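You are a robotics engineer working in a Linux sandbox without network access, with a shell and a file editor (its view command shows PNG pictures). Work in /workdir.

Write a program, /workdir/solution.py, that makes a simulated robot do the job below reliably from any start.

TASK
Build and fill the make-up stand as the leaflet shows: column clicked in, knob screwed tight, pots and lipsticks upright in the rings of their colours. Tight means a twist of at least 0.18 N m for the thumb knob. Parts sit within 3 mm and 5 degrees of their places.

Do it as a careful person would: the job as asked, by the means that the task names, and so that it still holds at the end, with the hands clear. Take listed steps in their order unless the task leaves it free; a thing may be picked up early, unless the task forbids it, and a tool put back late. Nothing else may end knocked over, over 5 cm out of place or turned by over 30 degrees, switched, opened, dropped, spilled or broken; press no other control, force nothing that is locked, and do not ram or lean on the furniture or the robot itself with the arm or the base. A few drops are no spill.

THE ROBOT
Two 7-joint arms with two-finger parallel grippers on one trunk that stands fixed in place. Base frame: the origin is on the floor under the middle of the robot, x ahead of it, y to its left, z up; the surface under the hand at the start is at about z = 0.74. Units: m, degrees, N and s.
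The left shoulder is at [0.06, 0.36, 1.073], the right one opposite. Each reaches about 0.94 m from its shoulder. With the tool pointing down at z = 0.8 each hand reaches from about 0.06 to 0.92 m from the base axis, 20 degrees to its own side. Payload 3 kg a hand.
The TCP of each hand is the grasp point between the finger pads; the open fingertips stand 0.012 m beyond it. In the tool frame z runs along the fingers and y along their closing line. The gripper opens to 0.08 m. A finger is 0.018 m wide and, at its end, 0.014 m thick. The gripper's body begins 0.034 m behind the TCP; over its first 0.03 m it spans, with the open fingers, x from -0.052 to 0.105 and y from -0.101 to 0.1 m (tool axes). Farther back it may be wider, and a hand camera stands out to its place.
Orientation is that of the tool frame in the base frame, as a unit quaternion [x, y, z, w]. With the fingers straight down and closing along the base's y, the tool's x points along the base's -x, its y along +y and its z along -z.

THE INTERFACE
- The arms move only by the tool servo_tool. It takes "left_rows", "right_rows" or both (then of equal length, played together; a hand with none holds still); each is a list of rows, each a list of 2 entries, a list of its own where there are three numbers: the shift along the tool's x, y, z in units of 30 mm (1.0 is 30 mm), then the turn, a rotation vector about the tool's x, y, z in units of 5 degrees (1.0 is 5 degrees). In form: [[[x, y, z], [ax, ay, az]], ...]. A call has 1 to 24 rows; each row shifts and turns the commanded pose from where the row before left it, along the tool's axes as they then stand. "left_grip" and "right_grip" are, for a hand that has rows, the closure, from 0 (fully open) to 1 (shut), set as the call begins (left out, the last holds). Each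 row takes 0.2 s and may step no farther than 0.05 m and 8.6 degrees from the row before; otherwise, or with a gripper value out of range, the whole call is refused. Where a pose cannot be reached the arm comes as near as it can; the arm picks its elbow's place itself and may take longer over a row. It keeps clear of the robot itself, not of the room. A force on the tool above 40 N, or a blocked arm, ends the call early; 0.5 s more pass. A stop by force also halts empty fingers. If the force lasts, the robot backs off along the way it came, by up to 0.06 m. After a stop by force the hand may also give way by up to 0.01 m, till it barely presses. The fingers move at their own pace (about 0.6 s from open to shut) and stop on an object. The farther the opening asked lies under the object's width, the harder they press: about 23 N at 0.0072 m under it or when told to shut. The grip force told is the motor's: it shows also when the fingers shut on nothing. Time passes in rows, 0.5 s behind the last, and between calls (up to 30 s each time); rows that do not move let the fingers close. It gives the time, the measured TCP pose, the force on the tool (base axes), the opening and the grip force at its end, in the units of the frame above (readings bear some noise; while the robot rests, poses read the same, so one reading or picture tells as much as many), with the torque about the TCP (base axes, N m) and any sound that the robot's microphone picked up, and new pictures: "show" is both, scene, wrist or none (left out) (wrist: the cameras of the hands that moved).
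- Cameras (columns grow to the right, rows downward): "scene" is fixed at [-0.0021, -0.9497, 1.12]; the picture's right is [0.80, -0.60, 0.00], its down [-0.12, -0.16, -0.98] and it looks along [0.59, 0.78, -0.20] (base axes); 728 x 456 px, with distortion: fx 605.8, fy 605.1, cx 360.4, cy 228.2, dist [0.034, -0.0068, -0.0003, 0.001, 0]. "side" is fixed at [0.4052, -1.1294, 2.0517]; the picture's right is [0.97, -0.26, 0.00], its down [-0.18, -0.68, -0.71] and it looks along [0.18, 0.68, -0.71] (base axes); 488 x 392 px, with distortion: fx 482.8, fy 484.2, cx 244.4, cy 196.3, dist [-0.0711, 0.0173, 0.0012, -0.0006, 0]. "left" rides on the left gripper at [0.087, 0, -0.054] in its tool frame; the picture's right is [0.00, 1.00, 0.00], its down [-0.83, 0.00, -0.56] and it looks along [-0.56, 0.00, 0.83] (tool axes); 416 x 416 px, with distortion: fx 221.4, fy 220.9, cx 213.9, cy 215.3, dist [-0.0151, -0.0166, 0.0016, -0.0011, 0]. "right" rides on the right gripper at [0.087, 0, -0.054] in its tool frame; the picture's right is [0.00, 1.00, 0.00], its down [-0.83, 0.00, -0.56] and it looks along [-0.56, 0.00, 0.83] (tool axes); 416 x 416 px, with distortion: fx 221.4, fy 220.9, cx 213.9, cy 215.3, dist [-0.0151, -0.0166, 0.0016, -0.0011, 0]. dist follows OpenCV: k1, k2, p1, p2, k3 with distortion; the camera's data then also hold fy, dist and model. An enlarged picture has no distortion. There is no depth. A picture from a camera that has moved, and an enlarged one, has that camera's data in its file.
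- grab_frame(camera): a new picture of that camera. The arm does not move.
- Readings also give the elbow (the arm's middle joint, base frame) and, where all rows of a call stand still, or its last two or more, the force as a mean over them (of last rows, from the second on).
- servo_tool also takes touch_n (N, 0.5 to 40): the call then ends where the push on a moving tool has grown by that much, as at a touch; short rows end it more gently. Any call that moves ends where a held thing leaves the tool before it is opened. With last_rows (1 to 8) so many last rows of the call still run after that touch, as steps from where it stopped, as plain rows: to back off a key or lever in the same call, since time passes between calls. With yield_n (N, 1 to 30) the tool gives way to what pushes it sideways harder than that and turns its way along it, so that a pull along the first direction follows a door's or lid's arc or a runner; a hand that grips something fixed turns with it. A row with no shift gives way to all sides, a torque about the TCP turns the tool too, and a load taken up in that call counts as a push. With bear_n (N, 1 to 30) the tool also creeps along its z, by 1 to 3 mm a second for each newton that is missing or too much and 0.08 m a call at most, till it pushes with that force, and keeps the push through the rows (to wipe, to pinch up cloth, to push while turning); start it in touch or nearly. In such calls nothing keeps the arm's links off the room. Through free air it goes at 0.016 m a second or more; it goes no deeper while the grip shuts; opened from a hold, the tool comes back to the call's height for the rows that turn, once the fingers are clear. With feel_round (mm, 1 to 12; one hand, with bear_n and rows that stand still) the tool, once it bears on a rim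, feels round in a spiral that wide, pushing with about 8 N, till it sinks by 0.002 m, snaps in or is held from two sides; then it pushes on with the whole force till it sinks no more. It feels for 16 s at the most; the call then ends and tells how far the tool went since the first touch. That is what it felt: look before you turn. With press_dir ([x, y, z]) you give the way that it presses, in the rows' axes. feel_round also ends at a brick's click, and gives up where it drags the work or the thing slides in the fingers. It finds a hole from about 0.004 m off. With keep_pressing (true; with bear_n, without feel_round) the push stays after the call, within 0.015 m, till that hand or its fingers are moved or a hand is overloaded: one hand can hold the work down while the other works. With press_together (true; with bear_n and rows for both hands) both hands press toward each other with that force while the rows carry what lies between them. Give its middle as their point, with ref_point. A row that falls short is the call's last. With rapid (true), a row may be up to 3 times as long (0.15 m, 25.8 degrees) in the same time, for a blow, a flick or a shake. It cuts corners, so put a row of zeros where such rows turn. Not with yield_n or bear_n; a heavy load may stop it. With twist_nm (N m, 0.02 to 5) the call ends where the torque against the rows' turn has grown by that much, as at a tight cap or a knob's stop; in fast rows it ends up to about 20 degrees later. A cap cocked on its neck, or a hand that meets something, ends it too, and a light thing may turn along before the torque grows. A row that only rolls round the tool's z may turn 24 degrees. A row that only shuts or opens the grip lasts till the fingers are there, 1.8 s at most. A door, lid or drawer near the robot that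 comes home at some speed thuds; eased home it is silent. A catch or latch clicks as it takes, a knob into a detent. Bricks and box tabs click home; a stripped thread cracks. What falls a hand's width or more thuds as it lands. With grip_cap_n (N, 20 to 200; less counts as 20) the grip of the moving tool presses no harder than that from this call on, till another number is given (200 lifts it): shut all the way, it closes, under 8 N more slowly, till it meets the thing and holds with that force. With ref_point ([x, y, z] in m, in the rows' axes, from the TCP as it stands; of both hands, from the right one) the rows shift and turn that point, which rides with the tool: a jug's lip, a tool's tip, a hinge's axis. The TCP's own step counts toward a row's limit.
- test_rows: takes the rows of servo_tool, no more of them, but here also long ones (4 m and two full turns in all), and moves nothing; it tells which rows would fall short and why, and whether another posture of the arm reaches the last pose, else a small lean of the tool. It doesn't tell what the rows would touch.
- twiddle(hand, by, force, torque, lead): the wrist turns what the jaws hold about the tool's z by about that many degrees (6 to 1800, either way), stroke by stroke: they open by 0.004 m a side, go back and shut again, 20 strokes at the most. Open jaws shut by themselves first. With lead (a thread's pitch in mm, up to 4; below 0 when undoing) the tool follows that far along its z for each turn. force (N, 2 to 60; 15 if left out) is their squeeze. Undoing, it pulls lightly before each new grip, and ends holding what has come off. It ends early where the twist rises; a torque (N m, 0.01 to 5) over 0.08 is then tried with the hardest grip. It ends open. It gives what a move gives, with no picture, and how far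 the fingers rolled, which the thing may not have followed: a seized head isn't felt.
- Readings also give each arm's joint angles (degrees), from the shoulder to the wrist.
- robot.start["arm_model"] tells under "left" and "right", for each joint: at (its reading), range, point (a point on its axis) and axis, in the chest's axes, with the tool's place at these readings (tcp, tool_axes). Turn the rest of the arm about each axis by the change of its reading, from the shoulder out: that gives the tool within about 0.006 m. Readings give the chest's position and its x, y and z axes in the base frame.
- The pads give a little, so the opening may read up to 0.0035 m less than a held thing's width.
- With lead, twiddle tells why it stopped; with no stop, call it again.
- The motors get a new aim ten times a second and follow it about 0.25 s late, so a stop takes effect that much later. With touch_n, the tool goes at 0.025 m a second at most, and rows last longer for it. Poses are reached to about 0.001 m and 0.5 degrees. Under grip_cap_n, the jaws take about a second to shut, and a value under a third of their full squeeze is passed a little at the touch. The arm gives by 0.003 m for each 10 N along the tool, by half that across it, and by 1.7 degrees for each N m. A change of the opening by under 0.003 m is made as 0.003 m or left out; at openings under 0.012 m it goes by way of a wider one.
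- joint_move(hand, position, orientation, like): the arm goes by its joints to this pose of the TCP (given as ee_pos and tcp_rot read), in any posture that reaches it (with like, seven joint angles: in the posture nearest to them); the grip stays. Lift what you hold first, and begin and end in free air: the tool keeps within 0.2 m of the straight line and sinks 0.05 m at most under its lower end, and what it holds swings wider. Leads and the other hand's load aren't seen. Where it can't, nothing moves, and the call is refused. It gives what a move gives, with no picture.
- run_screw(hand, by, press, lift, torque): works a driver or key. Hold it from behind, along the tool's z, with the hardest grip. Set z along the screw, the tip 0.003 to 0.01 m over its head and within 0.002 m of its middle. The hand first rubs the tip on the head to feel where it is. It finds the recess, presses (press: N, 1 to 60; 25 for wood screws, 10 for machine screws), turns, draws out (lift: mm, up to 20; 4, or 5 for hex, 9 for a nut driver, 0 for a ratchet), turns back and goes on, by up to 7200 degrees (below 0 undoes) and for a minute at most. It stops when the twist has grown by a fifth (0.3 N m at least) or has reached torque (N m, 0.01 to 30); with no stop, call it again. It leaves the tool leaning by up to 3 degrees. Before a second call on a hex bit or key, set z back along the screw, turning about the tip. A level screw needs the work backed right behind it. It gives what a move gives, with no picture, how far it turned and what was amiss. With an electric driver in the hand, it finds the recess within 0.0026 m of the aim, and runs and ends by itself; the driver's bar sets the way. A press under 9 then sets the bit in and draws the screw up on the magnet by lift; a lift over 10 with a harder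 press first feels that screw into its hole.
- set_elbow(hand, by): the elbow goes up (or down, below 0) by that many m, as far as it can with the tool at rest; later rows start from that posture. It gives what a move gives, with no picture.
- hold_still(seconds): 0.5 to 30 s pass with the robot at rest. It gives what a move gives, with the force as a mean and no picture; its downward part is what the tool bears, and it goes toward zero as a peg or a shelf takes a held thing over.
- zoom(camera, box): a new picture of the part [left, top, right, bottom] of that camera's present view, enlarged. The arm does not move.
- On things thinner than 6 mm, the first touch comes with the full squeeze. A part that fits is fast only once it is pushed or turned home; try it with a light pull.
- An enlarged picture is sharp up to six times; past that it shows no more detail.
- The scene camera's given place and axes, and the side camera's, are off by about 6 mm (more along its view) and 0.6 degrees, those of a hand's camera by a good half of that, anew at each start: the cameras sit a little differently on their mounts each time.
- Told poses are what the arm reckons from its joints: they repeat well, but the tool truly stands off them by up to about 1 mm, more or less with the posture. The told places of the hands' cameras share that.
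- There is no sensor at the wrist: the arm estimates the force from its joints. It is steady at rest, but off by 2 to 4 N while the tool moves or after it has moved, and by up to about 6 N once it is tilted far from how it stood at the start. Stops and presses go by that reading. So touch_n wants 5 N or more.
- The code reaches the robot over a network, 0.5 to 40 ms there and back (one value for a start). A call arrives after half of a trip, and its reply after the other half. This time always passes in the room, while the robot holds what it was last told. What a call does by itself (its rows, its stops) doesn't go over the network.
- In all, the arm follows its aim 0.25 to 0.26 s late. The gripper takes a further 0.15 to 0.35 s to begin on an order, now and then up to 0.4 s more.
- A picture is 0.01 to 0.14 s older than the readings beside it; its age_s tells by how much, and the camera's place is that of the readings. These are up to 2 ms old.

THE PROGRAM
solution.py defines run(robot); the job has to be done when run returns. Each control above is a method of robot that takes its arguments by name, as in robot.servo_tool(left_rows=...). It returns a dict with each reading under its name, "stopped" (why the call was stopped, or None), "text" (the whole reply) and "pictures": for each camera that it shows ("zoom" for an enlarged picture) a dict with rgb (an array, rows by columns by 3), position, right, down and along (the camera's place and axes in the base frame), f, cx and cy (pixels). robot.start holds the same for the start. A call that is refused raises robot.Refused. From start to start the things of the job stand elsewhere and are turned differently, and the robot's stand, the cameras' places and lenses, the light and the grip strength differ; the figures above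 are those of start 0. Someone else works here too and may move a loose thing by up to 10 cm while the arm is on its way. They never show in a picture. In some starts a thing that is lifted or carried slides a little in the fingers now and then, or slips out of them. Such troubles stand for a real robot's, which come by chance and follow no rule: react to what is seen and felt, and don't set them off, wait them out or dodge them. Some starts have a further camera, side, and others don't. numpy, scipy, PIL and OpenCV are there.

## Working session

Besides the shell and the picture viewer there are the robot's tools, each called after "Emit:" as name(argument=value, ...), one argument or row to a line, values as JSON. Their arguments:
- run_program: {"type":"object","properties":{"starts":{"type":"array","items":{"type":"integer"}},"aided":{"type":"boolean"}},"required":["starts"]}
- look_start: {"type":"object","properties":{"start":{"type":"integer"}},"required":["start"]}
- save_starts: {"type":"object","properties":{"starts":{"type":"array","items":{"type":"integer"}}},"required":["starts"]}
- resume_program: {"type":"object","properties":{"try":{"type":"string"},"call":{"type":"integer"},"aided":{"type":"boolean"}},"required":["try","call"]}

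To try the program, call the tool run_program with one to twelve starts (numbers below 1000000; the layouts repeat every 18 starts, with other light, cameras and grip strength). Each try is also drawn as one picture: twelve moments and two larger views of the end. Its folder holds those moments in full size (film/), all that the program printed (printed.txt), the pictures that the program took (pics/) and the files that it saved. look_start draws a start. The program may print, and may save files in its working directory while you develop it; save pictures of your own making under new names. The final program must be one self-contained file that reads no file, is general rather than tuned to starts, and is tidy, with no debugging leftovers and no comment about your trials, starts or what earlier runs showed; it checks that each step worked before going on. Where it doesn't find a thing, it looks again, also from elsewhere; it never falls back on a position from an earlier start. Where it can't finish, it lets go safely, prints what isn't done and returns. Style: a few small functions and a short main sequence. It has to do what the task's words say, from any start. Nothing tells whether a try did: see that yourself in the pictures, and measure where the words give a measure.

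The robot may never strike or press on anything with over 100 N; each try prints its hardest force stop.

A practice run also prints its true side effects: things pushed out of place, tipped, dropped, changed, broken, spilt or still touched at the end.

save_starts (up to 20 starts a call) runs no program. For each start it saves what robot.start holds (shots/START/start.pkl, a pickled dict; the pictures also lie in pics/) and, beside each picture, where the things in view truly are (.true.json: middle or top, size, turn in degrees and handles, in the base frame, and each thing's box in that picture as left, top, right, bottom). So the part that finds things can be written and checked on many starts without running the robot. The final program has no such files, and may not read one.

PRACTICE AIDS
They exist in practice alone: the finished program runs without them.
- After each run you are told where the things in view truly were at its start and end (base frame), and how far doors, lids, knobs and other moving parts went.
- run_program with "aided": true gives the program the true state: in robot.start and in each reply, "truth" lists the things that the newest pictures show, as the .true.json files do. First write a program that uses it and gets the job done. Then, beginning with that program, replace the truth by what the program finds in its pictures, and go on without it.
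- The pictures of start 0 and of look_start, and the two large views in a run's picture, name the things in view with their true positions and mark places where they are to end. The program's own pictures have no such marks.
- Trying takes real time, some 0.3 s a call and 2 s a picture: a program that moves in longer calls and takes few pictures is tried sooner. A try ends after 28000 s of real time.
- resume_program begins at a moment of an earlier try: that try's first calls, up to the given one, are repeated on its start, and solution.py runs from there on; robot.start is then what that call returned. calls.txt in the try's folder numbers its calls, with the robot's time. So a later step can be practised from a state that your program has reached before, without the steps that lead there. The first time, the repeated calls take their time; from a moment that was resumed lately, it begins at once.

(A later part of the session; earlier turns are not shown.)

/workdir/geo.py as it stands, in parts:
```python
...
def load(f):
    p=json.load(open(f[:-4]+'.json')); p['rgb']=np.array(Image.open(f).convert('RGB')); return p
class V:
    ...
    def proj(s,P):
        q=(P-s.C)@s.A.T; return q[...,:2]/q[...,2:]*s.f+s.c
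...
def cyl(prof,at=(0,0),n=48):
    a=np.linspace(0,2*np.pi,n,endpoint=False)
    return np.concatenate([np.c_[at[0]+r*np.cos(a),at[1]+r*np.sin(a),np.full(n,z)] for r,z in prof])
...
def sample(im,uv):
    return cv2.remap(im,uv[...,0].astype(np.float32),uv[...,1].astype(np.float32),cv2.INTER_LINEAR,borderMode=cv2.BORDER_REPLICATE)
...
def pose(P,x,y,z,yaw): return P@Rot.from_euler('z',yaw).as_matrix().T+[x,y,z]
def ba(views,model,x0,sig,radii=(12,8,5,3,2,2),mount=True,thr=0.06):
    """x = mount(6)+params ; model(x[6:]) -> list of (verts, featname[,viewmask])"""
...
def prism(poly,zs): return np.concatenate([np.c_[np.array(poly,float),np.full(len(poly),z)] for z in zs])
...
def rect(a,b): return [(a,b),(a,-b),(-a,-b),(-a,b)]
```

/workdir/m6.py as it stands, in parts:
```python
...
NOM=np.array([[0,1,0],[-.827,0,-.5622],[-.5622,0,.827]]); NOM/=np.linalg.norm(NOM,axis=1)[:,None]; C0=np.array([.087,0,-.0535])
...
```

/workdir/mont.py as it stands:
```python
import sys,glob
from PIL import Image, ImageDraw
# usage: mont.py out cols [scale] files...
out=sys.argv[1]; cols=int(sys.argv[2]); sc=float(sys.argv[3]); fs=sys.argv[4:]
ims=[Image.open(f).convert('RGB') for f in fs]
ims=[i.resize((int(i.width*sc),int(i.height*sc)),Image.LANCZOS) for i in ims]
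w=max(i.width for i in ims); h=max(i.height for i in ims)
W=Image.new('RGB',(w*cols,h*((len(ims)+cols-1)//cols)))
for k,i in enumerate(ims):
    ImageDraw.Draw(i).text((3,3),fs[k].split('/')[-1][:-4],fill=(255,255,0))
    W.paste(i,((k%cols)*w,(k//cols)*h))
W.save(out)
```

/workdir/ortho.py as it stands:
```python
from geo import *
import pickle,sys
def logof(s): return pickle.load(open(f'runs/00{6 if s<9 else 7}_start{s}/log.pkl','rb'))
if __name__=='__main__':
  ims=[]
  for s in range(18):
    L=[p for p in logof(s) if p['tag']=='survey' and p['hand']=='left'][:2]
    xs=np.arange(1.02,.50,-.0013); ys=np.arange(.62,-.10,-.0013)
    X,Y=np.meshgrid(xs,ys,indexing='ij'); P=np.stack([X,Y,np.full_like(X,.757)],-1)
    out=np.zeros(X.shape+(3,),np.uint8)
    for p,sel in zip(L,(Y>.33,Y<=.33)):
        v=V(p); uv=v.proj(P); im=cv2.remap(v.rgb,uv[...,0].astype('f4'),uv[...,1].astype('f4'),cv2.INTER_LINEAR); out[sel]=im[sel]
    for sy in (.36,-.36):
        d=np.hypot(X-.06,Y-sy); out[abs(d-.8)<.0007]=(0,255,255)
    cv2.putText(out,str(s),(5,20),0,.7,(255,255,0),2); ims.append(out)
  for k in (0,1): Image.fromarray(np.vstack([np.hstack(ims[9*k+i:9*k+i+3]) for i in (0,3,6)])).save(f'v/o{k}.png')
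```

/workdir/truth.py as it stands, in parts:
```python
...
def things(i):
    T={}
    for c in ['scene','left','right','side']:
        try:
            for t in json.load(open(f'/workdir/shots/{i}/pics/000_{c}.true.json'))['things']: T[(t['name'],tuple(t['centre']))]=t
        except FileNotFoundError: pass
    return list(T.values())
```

View /workdir/runs/009_start0/film.png

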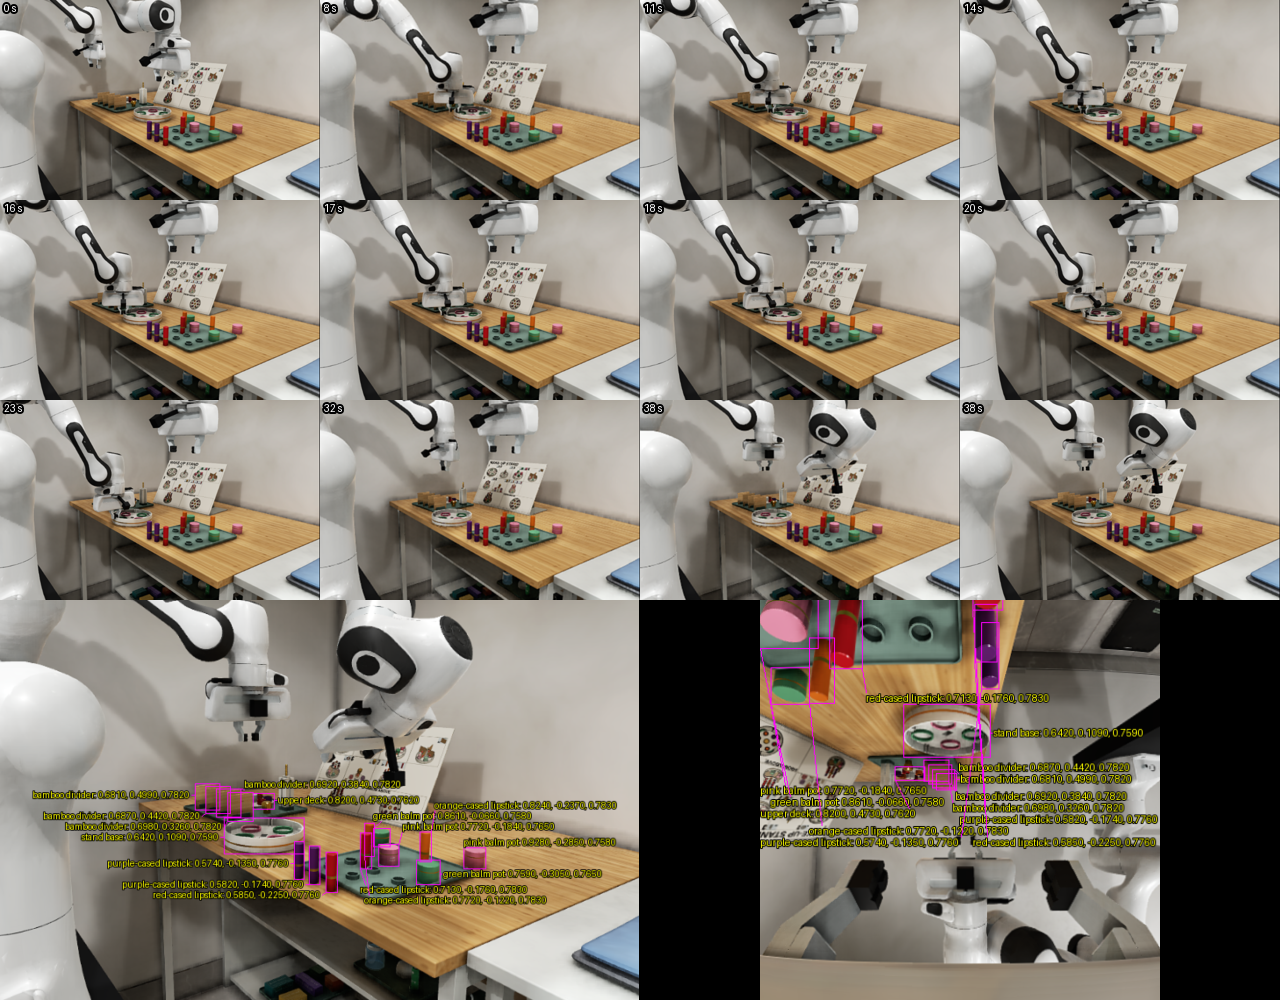

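```bash
cd /workdir && ls runs/009_start0/pics/*zoom.png && python3 mont.py v/a.png 2 1 runs/009_start0/pics/*zoom.png
```

```text
runs/009_start0/pics/016_zoom.png
runs/009_start0/pics/025_zoom.png
```

View /workdir/v/a.png

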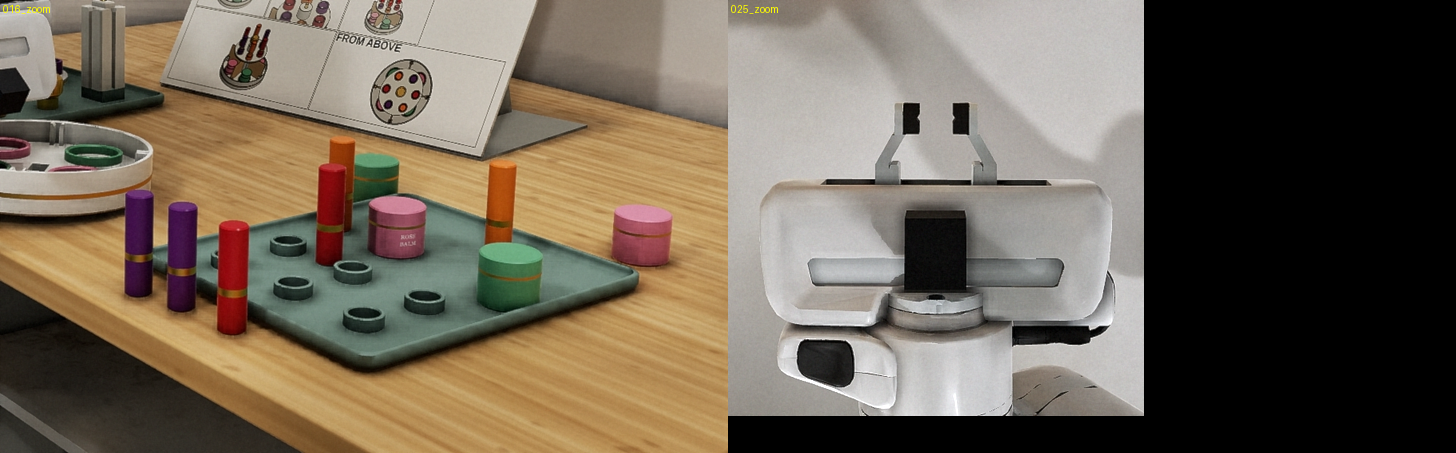

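```bash
cd /workdir && cat > c1.py <<'EOF'
from m6 import *
from ortho import logof
np.set_printoptions(suppress=True,linewidth=200,precision=2)
import collections
S=collections.defaultdict(list); W={}
for s in range(18):
    log=logof(s); T=truth.things(s); T=list({(t['name'],tuple(np.round(t['centre'],3))):t for t in T}.values())
    for h in('left','right'):
        ps=[p for p in log if p['tag']=='survey' and p['hand']==h][:2]
        acc=collections.defaultdict(list)
        for p in ps:
            v=V(p); 
            def put(n,P):
                uv=v.proj(P); ok=(uv>2).all(1)&(uv[:,0]<413)&(uv[:,1]<300)
                if ok.any(): acc[n].append(sample(v.rgb,uv[None,ok])[0].astype(float))
            for t in T:
                c=np.array(t['centre']); n=t['name'].split('-')[0].split()[0]
                if 'pot' in t['name']: put(n,cyl([(.012,z) for z in(-.012,-.005,0,.014)],n=8)+c)
                if 'lip' in t['name']: put(n,cyl([(.003,z) for z in(-.028,-.02,0,.01,.02,.03)],n=4)+c)
                if 'div' in t['name']: put('wood',pose(np.array([[x,0,z] for x in(-.03,0,.03) for z in(0,.015,.03)]),*c,np.radians(t['yaw'])))
                if 'base' in t['name']:
                    put('white',cyl([(.022,0)],n=16)+c); put('table',cyl([(.125,-.019)],n=30)+c)
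                if 'deck' in t['name']: put('tray',pose(np.array([[.08,y,-.015] for y in np.linspace(-.04,.04,9)]),*c,np.radians(t['yaw'])))
        for n in acc: S[n].append((s,h,np.concatenate(acc[n])))
        W[s,h]=np.median(np.concatenate(acc['white']),0)
def hsv(x):
    o=cv2.cvtColor((x[None]/255).astype('f4'),cv2.COLOR_RGB2HSV)[0]; return o
print(np.array([W[k]/W[k].mean() for k in W]).std(0),np.array([W[k]/W[k].mean() for k in W]).mean(0),np.percentile([W[k].mean() for k in W],[0,10,50,90,100]))
for n in S:
    X=np.concatenate([hsv(x) for s,h,x in S[n]]); m=np.median(X[:,0]); X[:,0]=(X[:,0]-m+180)%360-180+m
    print(n,*[np.percentile(X[:,k],[5,15,50,85,95]) for k in range(3)])
    M=np.array([np.median(hsv(x),0) for s,h,x in S[n]]); M[:,0]=(M[:,0]-m+180)%360-180+m; print('    per image',M.min(0),M.max(0))
EOF
python3 c1.py
```

```text
[0.03 0.01 0.03] [1.03 1.01 0.97] [134.67 168.17 195.   230.   247.17]
white [  0.    26.78  40.    74.69 120.  ] [0.01 0.02 0.05 0.1  0.17] [0.64 0.7  0.78 0.91 0.96]
    per image [20.    0.01  0.56] [202.     0.21   0.99]
table [28.51 30.   32.54 35.87 38.52] [0.11 0.46 0.56 0.62 0.67] [0.4  0.49 0.64 0.78 0.85]
    per image [28.79  0.49  0.44] [37.85  0.67  0.82]
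wood [30.   31.   33.1  36.36 45.31] [0.29 0.41 0.53 0.58 0.62] [0.31 0.38 0.5  0.67 0.79]
    per image [30.66  0.47  0.34] [35.84  0.59  0.75]
tray [ 88.   113.1  138.75 150.   165.18] [0.13 0.14 0.18 0.21 0.24] [0.27 0.3  0.36 0.46 0.51]
    per image [94.24  0.13  0.28] [168.     0.23   0.53]
pink [335.34 339.25 345.69 355.38 364.  ] [0.3  0.34 0.42 0.53 0.59] [0.26 0.38 0.75 0.93 0.96]
    per image [335.29   0.31   0.28] [356.47   0.5    0.94]
green [ 72.57 104.35 134.38 142.86 145.14] [0.35 0.38 0.43 0.51 0.61] [0.16 0.24 0.53 0.72 0.76]
    per image [66.86  0.33  0.25] [147.46   0.64   0.82]
orange [17.06 19.64 22.56 26.51 29.72] [0.67 0.8  0.89 0.95 0.97] [0.27 0.36 0.58 0.84 0.92]
    per image [19.18  0.84  0.36] [24.68  0.95  0.74]
purple [284.62 288.46 301.36 339.   377.58] [0.33 0.45 0.67 0.77 0.81] [0.1  0.15 0.25 0.43 0.55]
    per image [285.88   0.49   0.12] [386.58   0.75   0.41]
red [-3.19 -2.17  0.67  8.92 20.25] [0.49 0.76 0.88 0.95 0.98] [0.21 0.27 0.43 0.7  0.82]
    per image [-164.47    0.52    0.27] [14.85  0.94  0.83]
```

```bash
cd /workdir && cat > c2.py <<'EOF'
from m6 import *
from ortho import logof
COL={'green':((85,170),(.30,2),(.08,2)),'pink':((322,368),(.25,.66),(.2,2)),'red':((345,372),(.70,2),(.1,2)),'orange':((13,29),(.75,2),(.15,2)),
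'purple':((262,325),(.35,2),(.04,2)),'brass':((35,70),(.70,2),(.06,2)),'wood':((25,46),(.36,.74),(.2,2)),'white':((-999,999),(-1,.27),(.5,2))}
def band(x,lim,soft): return np.clip(np.minimum(x-lim[0],lim[1]-x)/soft+.5,0,1)
def lik(rgb,c):
    h,s,v=cv2.split(cv2.cvtColor(cv2.GaussianBlur(rgb.astype('f4')/255,(0,0),.6),cv2.COLOR_RGB2HSV)); H,S,Vv=COL[c]; m=np.mean(H)
    return band((h-m+180)%360-180+m,H,5)*band(s,S,.1)*band(v,Vv,.1)
show={'green':(0,255,0),'pink':(255,150,200),'red':(255,0,0),'orange':(255,128,0),'purple':(140,0,255),'brass':(255,255,0),'wood':(90,60,20),'white':(255,255,255)}
ims=[]
for s,h,k in((7,'left',0),(5,'left',0),(2,'left',1),(16,'left',0),(7,'right',0),(2,'right',0)):
    p=[p for p in logof(s) if p['tag']=='survey' and p['hand']==h][k]
    out=sum(lik(p['rgb'],c)[...,None]*np.array(show[c]) for c in COL).clip(0,255).astype('u1'); ims.append(np.hstack([p['rgb'],out]))
Image.fromarray(np.vstack([np.hstack(ims[i:i+2]) for i in(0,2,4)])).save('v/a.png')
EOF
python3 c2.py; python3 - <<'EOF'
import pickle,numpy as np
s=pickle.load(open('/workdir/shots/0/start.pkl','rb')); print(s.keys())
for h in('left','right'):
    m=s['arm_model'][h]; print({k:v for k,v in m.items() if k!='joints'} if isinstance(m,dict) else '')
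    for j in (m['joints'] if 'joints' in m else []): print(j)
EOF
```

```text
dict_keys(['stopped', 'text', 'time', 'left_ee_pos', 'left_tcp_rot', 'left_force', 'left_wrist_torque', 'left_grip_width', 'left_grip_force', 'left_joint angles', 'left_elbow', 'right_ee_pos', 'right_tcp_rot', 'right_force', 'right_wrist_torque', 'right_grip_width', 'right_grip_force', 'right_joint angles', 'right_elbow', 'chest position', 'chest axes', 'pictures', 'arm_model'])
{'at': [0.09, -0.66, -0.31, 131.77, -0.01, 48.94, -0.23], 'range': [[-164.0, 164.0], [-99.0, 99.0], [-164.0, 164.0], [6.0, 174.0], [-164.0, 164.0], [-33.0, 179.0], [-209.0, 119.0]], 'point': [[0.06, 0.36, 0.0], [0.06, 0.36, 0.0], [0.0563, 0.36, 0.316], [0.1388, 0.3603, 0.3169], [0.4824, 0.3616, 0.1266], [0.4824, 0.3616, 0.1266], [0.5703, 0.362, 0.0196]], 'axis': [[0.0, 0.0, -1.0], [0.0016, 1.0, 0.0], [0.0116, 0.0, -0.9999], [-0.0039, 1.0, -0.0001], [-0.7535, -0.0029, 0.6575], [-0.0037, 1.0, 0.0001], [0.0008, -0.0001, 1.0]], 'slides': [False, False, False, False, False, False, False], 'tcp': [0.5702, 0.362, -0.0804], 'tool_axes': [[-1.0, 0.0003, 0.0008], [0.0003, 1.0, 0.0001], [-0.0008, 0.0001, -1.0]]}
{'at': [9.03, 5.09, 5.94, 125.34, -0.66, 49.57, 15.36], 'range': [[-164.0, 164.0], [-99.0, 99.0], [-164.0, 164.0], [6.0, 174.0], [-164.0, 164.0], [-33.0, 179.0], [-209.0, 119.0]], 'point': [[0.06, -0.36, 0.0], [0.06, -0.36, 0.0], [0.0877, -0.3556, 0.3148], [0.167, -0.3343, 0.3075], [0.5008, -0.2434, 0.1215], [0.5008, -0.2434, 0.1215], [0.5857, -0.22, 0.0145]], 'axis': [[0.0, 0.0, 1.0], [-0.157, 0.9876, 0.0], [0.0875, 0.0139, 0.9961], [-0.258, 0.9661, 0.0092], [0.7343, 0.2023, -0.648], [-0.2652, 0.9642, 0.0004], [0.0004, 0.0006, -1.0]], 'slides': [False, False, False, False, False, False, False], 'tcp': [0.5857, -0.22, -0.0855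], 'tool_axes': [[-1.0, -0.0003, -0.0004], [-0.0003, 1.0, 0.0006], [0.0004, 0.0006, -1.0]]}
```

View /workdir/v/a.png

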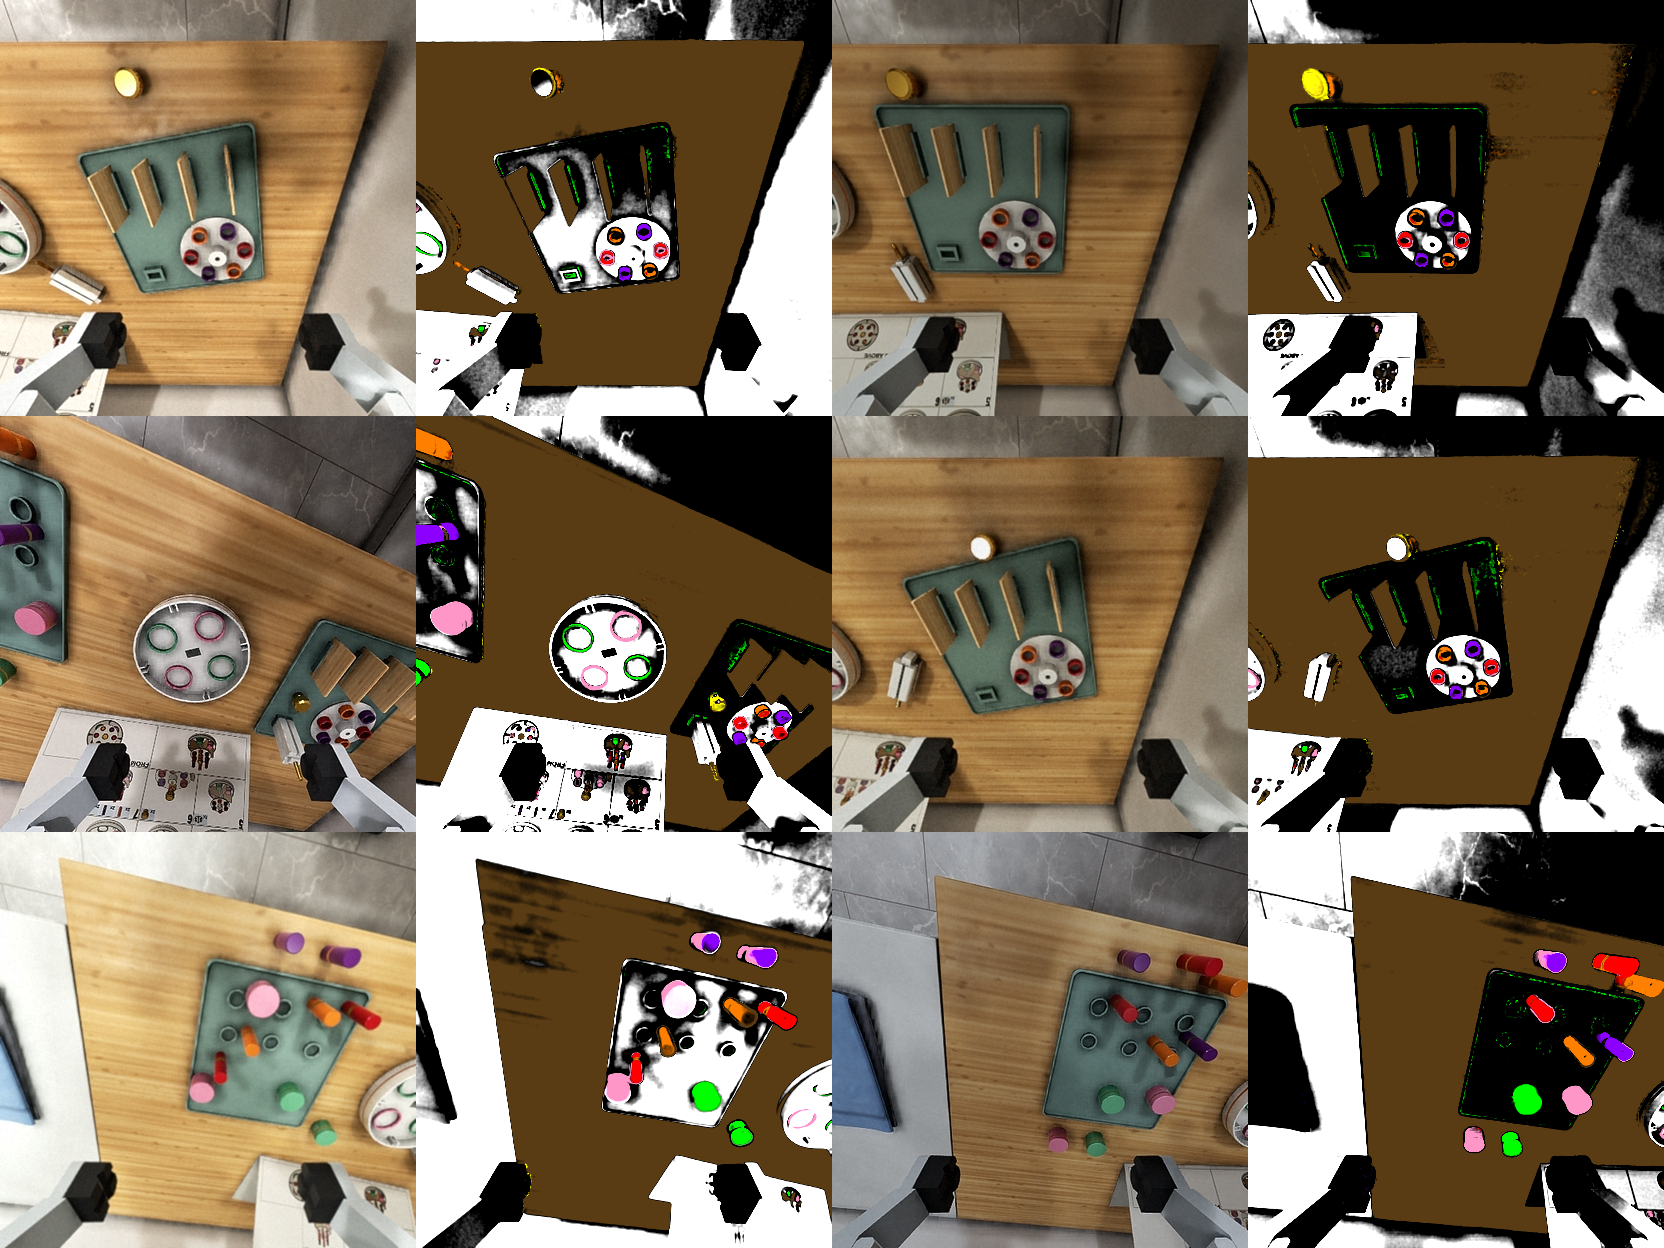

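```bash
mkdir -p /workdir/src && cd /workdir && cat > src/a_geometry.py <<'EOF'
"""Builds and fills the make-up stand: column, pots, dividers, deck, knob, lipsticks.

Every part is a set of coloured convex solids. The same solids serve to find the part in
the hand cameras' pictures, to measure its pose by its outline, and to keep the hand clear.
Lengths are in metres, except in the part drawings, which are in millimetres.
"""
from dataclasses import dataclass, field
from itertools import product

import cv2
import numpy as np
from numpy.linalg import inv, norm
from scipy.spatial import ConvexHull
from scipy.spatial.transform import Rotation

MM = 0.001
TABLE, TRAY = 0.740, 0.747


class Trouble(Exception):
    """A step did not work; the scene has to be looked at again."""


# ---------------------------------------------------------------- geometry

def pose(at=(0, 0, 0), yaw=0, pitch=0, roll=0):
    T = np.eye(4)
    T[:3, :3] = Rotation.from_euler('ZYX', [yaw, pitch, roll], degrees=True).as_matrix()
    T[:3, 3] = at
    return T


def apply(T, points):
    return points @ T[:3, :3].T + T[:3, 3]


def raised(T, by):
    return pose((0, 0, by)) @ T


def heading(v):
    return np.degrees(np.arctan2(v[..., 1], v[..., 0]))


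def polar(radius, angle, z=0):
    return np.array([radius * np.cos(np.radians(angle)), radius * np.sin(np.radians(angle)), z])


def turn_of(T):
    return Rotation.from_matrix(T[:3, :3]).as_rotvec(degrees=True)


def box(xs, ys, zs):
    return np.array(list(product(xs, ys, zs))) * MM


def lathe(*profile, at=(0, 0, 0), sides=40):
    return np.array([polar(r, a * 360 / sides, z) + at for r, z in profile for a in range(sides)]) * MM


def slab(x, y, bevel, *heights):
    return np.vstack([box((-x + dx, x - dx), (-y + dy, y - dy), heights)
                      for dx, dy in ((bevel, 0), (0, bevel))])


class Solid:
    """A convex shape of one colour. Flat and hollow ones hide nothing."""

    def __init__(self, corners, colour=None, hides=True):
        self.corners, self.colour, self.planes = corners, colour, None
        if hides:
            self.planes = np.unique(ConvexHull(corners).equations.round(6), axis=0)

    def depth_outside(self, points):
        return (points @ self.planes[:, :3].T + self.planes[:, 3]).max(-1)

    def blocks(self, eye, points):
        """Which of the lines of sight from the eye to the points pass through the solid."""
        start = self.planes[:, :3] @ eye + self.planes[:, 3] + 0.2 * MM
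        slope = (points - eye) @ self.planes[:, :3].T + 1e-12
        enter = np.where(slope < 0, -start / slope, 0).max(1)
        leave = np.where(slope > 0, -start / slope, 1).min(1)
        return enter < np.minimum(leave, 0.995)


EOF
cat > src/b_parts.py <<'EOF'
# ---------------------------------------------------------------- the parts

@dataclass(eq=False)
class Kind:
    name: str
    solids: list
    symmetry: int                                  # turns about z that look alike; 0 if round
    rests: list = field(default_factory=list)      # poses in which it can stand or lie at z = 0
    marks: list = field(default_factory=list)      # (points, colour, weight) to search for
    grips: list = field(default_factory=list)      # (tool pose in the part, width, cost)

    def turns(self):
        count = self.symmetry or 24
        return [pose(yaw=360 * k / count) for k in range(count)]


@dataclass(eq=False)
class Thing:
    kind: Kind
    pose: np.ndarray

    def corners(self):
        return apply(self.pose, np.vstack([s.corners for s in self.kind.solids]))


def blob(shape, colour, weight=1.0):
    """Marks for a patch of colour: shape(grow) gives points on the shape grown by so many mm."""
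    return [(np.vstack([shape(-2), shape(-5)]), colour, weight), (shape(6), colour, -weight)]


def hoop(radius, z, at, colour, weight):
    return [(lathe((radius, z), at=at, sides=8), colour, weight),
            (lathe((radius + 9, z), at=at, sides=8), colour, -weight)]


def can_marks(radius, height, colour):
    return blob(lambda g: lathe((radius + g, -g / 3), (radius + g, height / 2), (radius + g, height + g),
                                sides=8), colour)


def lying(half_length, height, spin=0):
    return pose((-half_length * MM, 0, height * MM), pitch=90) @ pose(yaw=spin)


BASE_RADIUS, BASE_FLOOR, RIM_TOP = 95.5, 18.5, 19.5
COLUMN_TOP, DECK_FLOOR, HUB_TOP = 86, 6, 30
POT_RINGS = [(polar(57, 45 + 90 * k), ('pink', 'green')[k % 2]) for k in range(4)]
STICK_RINGS = [(polar(49, 60 * k), ('red', 'purple', 'orange')[k % 3]) for k in range(6)]

BASE = Kind('base', [Solid(lathe((25, 0), (25, 7.8), at=at), colour, False) for at, colour in POT_RINGS]
            + [Solid(box((-12.37, 12.37), (-7.37, 7.37), [0]), 'dark', False),
               Solid(lathe((BASE_RADIUS, RIM_TOP), sides=96), 'white', False)],
            2, [pose((0, 0, BASE_FLOOR * MM))],
            [m for at, colour in POT_RINGS for m in hoop(23.5, 6, at, colour, 0.25)])

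COLUMN = Kind('column', [Solid(slab(17, 17, 2, 0, COLUMN_TOP), 'white'),
                         Solid(slab(12, 7, 0, -10, 0), 'white'),
                         Solid(slab(11, 6, 0, COLUMN_TOP, 93), 'white'),
                         Solid(lathe((3.8, 93), (3.8, 125), (3, 126), sides=16), 'brass')],
              2, [lying(43, 17), lying(43, 17, 90), pose((0, 0, 12 * MM))],
              blob(lambda g: slab(17 + g, 17 + g, 0, -4 - g, 30, 60, COLUMN_TOP + g), 'white')
              + [(box([0], [0], (102, 110, 118)), 'brass', 0.2), (box([0], [0], (102, 110, 118)), 'white', -0.2)])

DIVIDER = Kind('divider', [Solid(slab(40, 2, 0, 0, 70), 'wood')], 2, [pose()],
               [(box((-36, -18, 0, 18, 36), [0], (14, 30, 48, 66)), 'wood', 1.0),
                (box((-47, 47), [0], (4, 16, 30, 44)), 'wood', -0.5),
                (box((-30, 0, 30), (-9, 9), (0, 4)), 'wood', -0.5)])

DECK = Kind('deck', [Solid(lathe((13.5, DECK_FLOOR), (13.5, 22), at=at), colour) for at, colour in STICK_RINGS]
            + [Solid(lathe((68, 0), (68, DECK_FLOOR), sides=96)), Solid(lathe((16, DECK_FLOOR), (16, HUB_TOP))),
               Solid(lathe((68, DECK_FLOOR), sides=96), 'white', False),
               Solid(lathe((16, HUB_TOP)), 'white', False), Solid(lathe((4.5, HUB_TOP)), 'dark', False)],
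            2, [pose()], [m for at, colour in STICK_RINGS for m in hoop(12, 20, at, colour, 1 / 6)])

KNOB = Kind('knob', [Solid(lathe((10.5, 0), (10.5, 16)), 'brass'),
                     Solid(lathe((15.2, 16), (15.2, 30), (12, 34)), 'brass')],
            0, [pose()], can_marks(14, 34, 'brass'))

POTS = {colour: Kind(colour + ' pot', [Solid(lathe((20.2, 0), (21, 0.8), (21, 35.2), (20.2, 36)), colour)],
                     0, [pose()], can_marks(21, 36, colour)) for colour in ('pink', 'green')}

STICKS = {colour: Kind(colour + ' lipstick', [Solid(lathe((9.2, 0), (10, 0.8), (10, 70.5), (8.5, 72)), colour)],
                       0, [pose()], can_marks(10, 72, colour)) for colour in ('red', 'purple', 'orange')}


EOF
cat > src/c_vision.py <<'EOF'
# ---------------------------------------------------------------- seeing

ANY = (-999, 999)
COLOURS = {                                        # ranges of hue, saturation and brightness
    'green': ((85, 170), (0.30, 2), (0.08, 9)), 'pink': ((322, 368), (0.22, 0.66), (0.2, 9)),
    'red': ((345, 372), (0.68, 2), (0.1, 9)), 'orange': ((13, 30), (0.74, 2), (0.15, 9)),
    'purple': ((262, 335), (0.35, 2), (0.04, 0.7)), 'brass': ((34, 75), (0.70, 2), (0.06, 9)),
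    'wood': ((25, 46), (0.33, 0.74), (0.2, 9)), 'tray': ((80, 190), (0.09, 0.4), (0.1, 0.6)),
    'white': (ANY, (-1, 0.27), (0.52, 9)), 'dark': (ANY, ANY, (-1, 0.42)), 'black': (ANY, ANY, (-1, 0.22))}


def sample(image, uv):
    uv = uv.astype(np.float32)
    return cv2.remap(image, uv[..., 0], uv[..., 1], cv2.INTER_LINEAR, borderMode=cv2.BORDER_REPLICATE)


class View:
    """An undistorted picture with its camera's pose and the things known to stand in the way."""

    def __init__(self, picture, camera, gain, screens=()):
        self.rgb = cv2.GaussianBlur(picture['rgb'].astype(np.float32) * (gain / 255), (0, 0), 0.6)
        self.hsv = cv2.split(cv2.cvtColor(self.rgb, cv2.COLOR_RGB2HSV))
        self.f, self.middle = picture['f'], np.array([picture['cx'], picture['cy']])
        self.camera, self.screens, self.maps = camera, list(screens), {}

    def colour(self, name):
        """How well each pixel suits a colour, from 0 to 1."""
        if name not in self.maps:
            mid = np.mean(COLOURS[name][0])
            values = (self.hsv[0] - mid + 180) % 360 - 180 + mid, self.hsv[1], self.hsv[2]
            self.maps[name] = np.prod([np.clip(np.minimum(v - low, high - v) / soft + 0.5, 0, 1) for v, (low, high), soft
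                                       in zip(values, COLOURS[name], (5, 0.1, 0.1))], axis=0, dtype=np.float32)
        return self.maps[name]

    def project(self, points):
        local = apply(inv(self.camera), points)
        depth = np.maximum(local[..., 2], 1e-3)
        return local[..., :2] / depth[..., None] * self.f + self.middle, depth

    def shows(self, uv):
        return ((uv > 3) & (uv < np.array(self.rgb.shape[1::-1]) - 4)).all(-1)

    def outline(self, thing, solid, others):
        """Visible points of a solid's outline, with their outward normals in the picture."""
        corners = apply(thing.pose, solid.corners)
        uv = self.project(corners)[0]
        if len(corners) == 2:
            a, b = np.array([0]), np.array([1])
        else:
            a = cv2.convexHull(uv.astype(np.float32), returnPoints=False)[:, 0]
            b = np.roll(a, -1)
        sides = uv[b] - uv[a]
        length = norm(sides, axis=1) + 1e-9
        ends = np.cumsum(length)
        along = np.arange(1, ends[-1], max(3, ends[-1] / 150))
        k = np.searchsorted(ends, along)
        share = ((ends[k] - along) / length[k])[:, None]
        points = corners[a[k]] * share + corners[b[k]] * (1 - share)
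        seen = self.shows(self.project(points)[0])
        for other in [thing, *others, *self.screens]:
            back = inv(other.pose)
            eye, local = apply(back, self.camera[:3, 3]), apply(back, points)
            for s in other.kind.solids:
                if s.planes is not None and not (s is solid and other is thing):
                    seen &= ~s.blocks(eye, local)
        return points[seen], (sides[k][:, ::-1] * [1, -1] / length[k, None])[seen]

    def edges(self, uv, normals, colour, reach):
        """Pixels along each normal to the edge at which the colour ends, and that edge's strength."""
        steps = np.arange(-reach - 2, reach + 2.1, 0.5)
        line = uv[:, None] + steps[:, None] * normals[:, None]
        across = (normals[:, ::-1] * [1, -1])[:, None]
        rgb, own = (sum(sample(image, line + k * across) for k in (-1, 0, 1)) / 3
                    for image in (self.rgb, self.colour(colour)))
        change = norm(rgb[:, 6:-2] - rgb[:, 2:-6], axis=2) / (norm(rgb[:, 4:-4], axis=2) + 0.2)
        inner, outer = own[:, :-8], own[:, 8:]
        gate = 0.04 + 0.16 * inner + 0.8 * np.maximum(inner - outer, 0)
        strength = np.minimum(change, 0.3 + 0.1 * change) * gate
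        rows, best = np.arange(len(uv)), strength.argmax(1)
        window = np.clip(best[:, None] + np.arange(-2, 3), 1, change.shape[1] - 2)
        peak = window[rows, change[rows[:, None], window].argmax(1)]
        before, top, after = (change[rows, peak + k] for k in (-1, 0, 1))
        fine = np.clip(0.5 * (before - after) / np.minimum(before - 2 * top + after, -1e-6), -1, 1)
        return steps[peak + 4] + 0.5 * fine, strength[rows, best]


def fit(thing, views, shift, turn, others=(), search=6 * MM, frame=None):
    """Moves a thing's pose until its outline lies on the edges in the views.

    shift (mm) and turn (degrees) say how far it may be off along and about the frame's axes.
    Returns the share of the visible outline that then has an edge.
    """
    frame = pose(thing.corners().mean(0)) if frame is None else frame
    spread = np.r_[np.broadcast_to(shift, 3) * MM, np.radians(np.broadcast_to(turn, 3))]
    prior, moved, match = np.diag(1 / np.maximum(spread, 1e-7) ** 2), np.zeros(6), 0.0
    for scale in (1, 1, 1, 0.5, 0.5, 0.25, 0.25, 0.1, 0.1, 0.1):
        H, g, hits = prior.copy(), -prior @ moved, []
        for view, solid in product(views, [s for s in thing.kind.solids if s.colour]):
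            points, normals = view.outline(thing, solid, others)
            if not len(points):
                continue
            uv, depth = view.project(points)
            pixel = depth.mean() / view.f
            reach = np.ceil(max(search * scale / pixel, 2.5))
            offset, strength = view.edges(uv, normals, solid.colour, reach)
            slope = np.c_[normals * view.f, -((uv - view.middle) * normals).sum(1)] / depth[:, None]
            slope = slope @ view.camera[:3, :3].T @ frame[:3, :3]
            J = np.c_[slope, np.cross(apply(inv(frame), points), slope)]
            noise = max(reach / 4, 0.6)
            weight = np.clip(strength / 0.1, 0, 1) / (noise ** 2 + offset ** 2) / (4 + (0.3 * MM / pixel) ** 2)
            H += J.T @ (J * weight[:, None])
            g += J.T @ (weight * offset)
            hits.append((strength > 0.012) & (abs(offset) < max(1.2, 0.4 * MM / pixel)))
        if not hits:
            return 0.0
        step = np.linalg.solve(H, g)
        moved += step
        thing.pose = frame @ pose(step[:3], *np.degrees(step[:2:-1])) @ inv(frame) @ thing.pose
        match = np.concatenate(hits).mean()
    return match


class Survey:
    """The table seen from above, merged from several views into maps of colour at any height."""
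    CELL = 2 * MM
    GRID = np.stack(np.meshgrid(np.arange(0.46, 1.08, CELL), np.arange(-0.58, 0.82, CELL), indexing='ij'), -1)

    def __init__(self, views):
        self.views, self.layers, self.open = views, {}, []
        for view in views:
            mask = np.zeros(view.rgb.shape[:2], np.float32)
            mask[2:-2, 2:-2] = 1
            for screen in view.screens:
                for solid in screen.kind.solids:
                    uv = view.project(apply(screen.pose, solid.corners))[0]
                    cv2.fillConvexPoly(mask, cv2.convexHull(uv.astype(np.int32)), 0)
            self.open.append(mask)

    def layer(self, colour, z):
        """For each cell, how well the views agree that this colour is there at this height."""
        key = colour, round(z / (3 * MM))
        if key not in self.layers:
            cells = np.array([[0, self.CELL, self.GRID[0, 0, 0]], [self.CELL, 0, self.GRID[0, 0, 1]],
                              [0, 0, key[1] * 3 * MM], [0, 0, 1]])
            total, count = 0, 0.2
            for view, mask in zip(self.views, self.open):
                K = np.array([[view.f, 0, view.middle[0]], [0, view.f, view.middle[1]], [0, 0, 1]])
                warped = cv2.warpPerspective(np.dstack([view.colour(colour) * mask, mask]), K @ inv(view.camera)[:3] @ cells,
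                                             self.GRID.shape[1::-1], flags=cv2.INTER_LINEAR | cv2.WARP_INVERSE_MAP)
                total, count = total + warped[..., 0], count + warped[..., 1]
            self.layers[key] = np.pad(total / count, 50)
        return self.layers[key]

    def score(self, kind, T):
        rows, columns = self.GRID.shape[:2]
        total = np.zeros((rows, columns), np.float32)
        for points, colour, weight in kind.marks:
            for x, y, z in apply(T, points):
                i, j = 50 + round(x / self.CELL), 50 + round(y / self.CELL)
                cv2.scaleAdd(self.layer(colour, z)[i:i + rows, j:j + columns], weight / len(points), total, total)
        return total

    def guesses(self, kind, count):
        """The likeliest poses of a kind of part, for each way that it can rest."""
        found = []
        for rest in kind.rests:
            span = 360 if abs(rest[2, 2]) < 0.5 else 360 / kind.symmetry if kind.symmetry else 1
            poses = [pose((0, 0, (TABLE + TRAY) / 2), yaw) @ rest for yaw in np.arange(0, span, 10)]
            scores = np.array([self.score(kind, T) for T in poses])
            best = scores.max(0)
            for _ in range(count):
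                i, j = np.unravel_index(best.argmax(), best.shape)
                found.append((best[i, j], pose((*self.GRID[i, j], 0)) @ poses[scores[:, i, j].argmax()]))
                best[norm(self.GRID - self.GRID[i, j], axis=-1) < 0.025] = -1
        return sorted(found, key=lambda guess: -guess[0])


EOF
cat > build.sh <<'EOF'
#!/bin/sh
cd /workdir && cat src/*.py > sol.py
EOF
chmod +x build.sh && ./build.sh && cat > dv.py <<'EOF'
# dev helpers for sol.py
import numpy as np, cv2, pickle, truth, time
from PIL import Image
import sol
from sol import *
np.set_printoptions(suppress=True,linewidth=200,precision=2)
def overlay(v,things,sc=1,others=()):
    im=cv2.resize((v.rgb.clip(0,1)*255).astype('u1'),None,fx=sc,fy=sc,interpolation=cv2.INTER_CUBIC)
    for t in things:
        for s in t.kind.solids:
            if not s.colour: continue
            P,n=v.outline(t,s,[o for o in list(things)+list(others) if o is not t])
            for u in (v.project(P)[0]+.5)*sc-.5: cv2.circle(im,tuple(np.round(u*16).astype(int).tolist()),8,(0,255,255),-1,cv2.LINE_AA,4)
    return im
def sheet(ims,cols,f='v/a.png'):
    ims=list(ims)+[ims[0]*0]*(-len(ims)%cols)
    Image.fromarray(np.vstack([np.hstack(ims[i:i+cols]) for i in range(0,len(ims),cols)])).save(f)
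def told(p):
    T=np.eye(4); u,_,vt=np.linalg.svd(np.array([p['right'],p['down'],p['along']]).T); T[:3,:3]=u@vt; T[:3,3]=p['position']; return T
def T_true(s): return list({(t['name'],tuple(np.round(t['centre'],3))):t for t in truth.things(s)}.values())
EOF
cat > t1.py <<'EOF'
from dv import *
from ortho import logof
import sys
def views(s):
    vs=[]
    for h in('left','right'):
        ps=[p for p in logof(s) if p['tag']=='survey' and p['hand']==h][:2]
        v=View(ps[0],told(ps[0]),1); g=.64/np.median(v.hsv[2][v.colour('wood')>.5])
        for p in ps:
            T=np.eye(4); T[:3,:3]=p['R']; T[:3,3]=p['p']
            f=Kind('f',[Solid(box((-11,11),(k*36,k*70),(-40,15))) for k in(1,-1)]+[Solid(box((-21,21),(-102,102),(-50,-34)))],0)
            vs.append(View(p,told(p),g,[Thing(f,T)]))
    return vs
if __name__=='__main__':
  for s in map(int,sys.argv[1:]):
    t0=time.time(); vs=views(s); S=Survey(vs); out=[]; TT=T_true(s)
    for k,n in [(BASE,1),(COLUMN,1),(DECK,1),(KNOB,1),(DIVIDER,4)]+[(k,2) for k in [*POTS.values(),*STICKS.values()]]:
        G=S.guesses(k,n+1); row=[]
        for sc,T in G[:n+1+2*(k is COLUMN)]:
            t=Thing(k,T); m=fit(t,vs,(5,5,3),(0,0,6 if (k.symmetry) else 0))
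            c=[np.hypot(*(np.array(x['centre'][:2])-t.pose[:2,3])) for x in TT if all(w in x['name'] for w in k.name.split())]
            row.append('%.2f/%.2f'%(sc,m)+('(%.0f)'%(min(c)*1000) if c else ''))
        out.append(k.name[:3]+' '+' '.join(row))
    print(s,'%.0fs'%(time.time()-t0),' | '.join(out))
EOF
python3 t1.py 0 2 5 7 9 16
```

```text
0 3s bas 0.37/0.68(4) 0.27/0.16(86) | col 0.58/0.53 0.49/0.05 0.49/0.04 0.48/0.05 | dec 0.38/0.76(4) 0.13/0.08(692) | kno 0.48/0.77 0.08/0.21 | div 0.63/0.58(4) 0.59/0.30(484) 0.57/0.36(540) 0.54/0.64(4) 0.54/0.19(468) | pin 0.52/0.57(1) 0.48/0.67(3) 0.21/0.30(26) | gre 0.52/0.73(1) 0.48/0.58(5) 0.15/0.24(24) | red 0.56/0.73(1) 0.49/0.57(1) 0.26/0.32(24) | pur 0.45/0.43(4) 0.35/0.49(4) 0.25/0.43(656) | ora 0.57/0.60(3) 0.52/0.89(1) 0.22/0.36(25)
2 3s bas 0.29/0.55(5) 0.23/0.09(389) | col 0.63/0.65 0.52/0.06 0.51/0.39 0.51/0.39 | dec 0.61/0.84(3) 0.17/0.18(81) | kno 0.44/0.82 0.09/0.16 | div 0.71/0.73(4) 0.60/0.90(3) 0.56/0.29(226) 0.54/0.34(369) 0.53/0.71(3) | pin 0.54/0.76(6) 0.43/0.76(5) 0.23/0.32(30) | gre 0.51/0.90(5) 0.46/0.82(6) 0.24/0.64(4) | red 0.58/0.65(4) 0.53/0.55(4) 0.27/0.36(16) | pur 0.59/0.68(5) 0.52/0.58(3) 0.27/0.45(21) | ora 0.61/0.57(4) 0.56/0.79(5) 0.30/0.33(24)
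5 3s bas 0.38/0.49(0) 0.21/0.15(79) | col 0.54/0.08 0.52/0.08 0.52/0.05 0.50/0.03 | dec 0.43/0.66(1) 0.11/0.14(719) | kno 0.51/0.44 0.09/0.14 | div 0.68/0.56(1) 0.68/0.82(1) 0.62/0.89(1) 0.57/0.26(522) 0.57/0.23(409) | pin 0.51/0.88(7) 0.42/0.73(7) 0.24/0.29(33) | gre 0.45/0.50(5) 0.36/0.84(7) 0.25/0.20(25) | red 0.55/0.71(7) 0.49/0.68(8) 0.25/0.48(42) | pur 0.58/0.50(5) 0.50/0.58(7) 0.23/0.41(38) | ora 0.49/0.81(8) 0.44/0.62(7) 0.24/0.29(49)
7 3s bas 0.27/0.37(6) 0.20/0.07(205) | col 0.57/0.01 0.56/0.08 0.55/0.02 0.51/0.17 | dec 0.39/0.71(6) 0.12/0.06(696) | kno 0.23/0.33 0.05/0.12 | div 0.66/0.54(6) 0.64/0.53(5) 0.59/0.15(359) 0.57/0.75(6) 0.54/0.16(475) | pin 0.54/0.45(4) 0.50/0.62(5) 0.21/0.26(20) | gre 0.53/0.58(5) 0.36/0.49(5) 0.24/0.51(8) | red 0.46/0.51(5) 0.43/0.52(6) 0.24/0.30(22) | pur 0.39/0.44(3) 0.38/0.49(3) 0.25/0.22(24) | ora 0.46/0.63(6) 0.39/0.62(9) 0.22/0.36(721)
9 3s bas 0.40/0.57(2) 0.26/0.20(79) | col 0.49/0.17 0.48/0.28 0.45/0.07 0.45/0.09 | dec 0.58/0.68(5) 0.14/0.18(29) | kno 0.23/0.69 0.05/0.09 | div 0.69/0.80(4) 0.57/0.19(117) 0.54/0.16(456) 0.53/0.90(4) 0.52/0.39(684) | pin 0.74/0.53(2) 0.49/0.88(4) 0.26/0.60(6) | gre 0.54/0.66(1) 0.43/0.64(2) 0.20/0.36(25) | red 0.51/0.51(3) 0.47/0.49(1) 0.35/0.41(18) | pur 0.45/0.54(2) 0.42/0.54(1) 0.21/0.47(585) | ora 0.59/0.61(3) 0.53/0.60(1) 0.36/0.24(608)
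16 3s bas 0.32/0.49(4) 0.29/0.14(315) | col 0.59/0.08 0.58/0.03 0.58/0.04 0.56/0.01 | dec 0.58/0.62(3) 0.13/0.04(703) | kno 0.24/0.58 0.11/0.15 | div 0.69/0.75(2) 0.68/0.66(3) 0.63/0.78(3) 0.60/0.29(670) 0.60/0.38(614) | pin 0.50/0.88(4) 0.44/0.73(5) 0.20/0.32(31) | gre 0.51/0.77(5) 0.50/0.88(5) 0.22/0.38(12) | red 0.50/0.59(4) 0.49/0.55(5) 0.42/0.53(36) | pur 0.54/0.32(4) 0.46/0.43(4) 0.25/0.29(817) | ora 0.48/0.73(4) 0.47/0.67(6) 0.22/0.32(673)
```

```bash
cd /workdir && cat > m10.py <<'EOF'
from m6 import *
import io,contextlib
np.set_printoptions(suppress=True,linewidth=200,precision=2)
M=pickle.load(open('mounts.pkl','rb'))
def model(p):
    R=Rot.from_rotvec([p[4],p[5],0]).as_matrix()@Rot.from_euler('z',p[3]).as_matrix(); T=lambda P:P@R.T+p[:3]
    rr,ro,fl,hr,ri,ha,hb,Ri=p[6:]
    Ms=[(T(cyl([(ro,-fl),(ro,hr-fl)],(rr*np.cos(a),rr*np.sin(a)))),sat) for a in np.radians([45,135,225,315])]
    Ms+=[(T(cyl([(ri,hr-fl)],(rr*np.cos(a),rr*np.sin(a)))),unsat) for a in np.radians([45,135,225,315])]
    Ms.append((T(prism(rect(ha,hb),[-fl])),dark))
    Ms.append((T(cyl([(.0955,0)],n=96)),lum)); Ms.append((T(cyl([(Ri,0)],n=96)),dark))
    return Ms
E=[]
for s in range(0,9,2):
    log=pickle.load(open(f'runs/006_start{s}/log.pkl','rb')); B=[t for t in truth.things(s) if 'base' in t['name']][0]
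    for p in log:
        if p['tag']!='base': continue
        m=M[s,p['hand']]; q=dict(p); q['right'],q['down'],q['along']=NOM@p['R'].T; q['position']=p['p']+p['R']@C0
        x0=np.r_[m,B['centre'][:2],.778,np.radians(B['yaw']),0,0,.057,.025,.0195,.0078,.022,.01237,.00737,.0925]
        with contextlib.redirect_stdout(io.StringIO()): x=ba([V(q)],model,x0,[0]*6+[.01]*3+[.05]*3+[.002]*8,radii=(6,4,2,2))
        E.append(np.r_[(x-x0)[6:9],x[12:]]*1000)
print(np.median(E,0),np.std(E,0))
EOF
python3 m10.py
```

```text
[ 0.65 -0.34 -1.88 57.06 25.18 18.68  6.63 22.09 12.63  7.55 91.87] [0.4  0.54 0.45 0.05 0.04 0.2  0.45 0.07 0.42 0.3  0.1 ]
```

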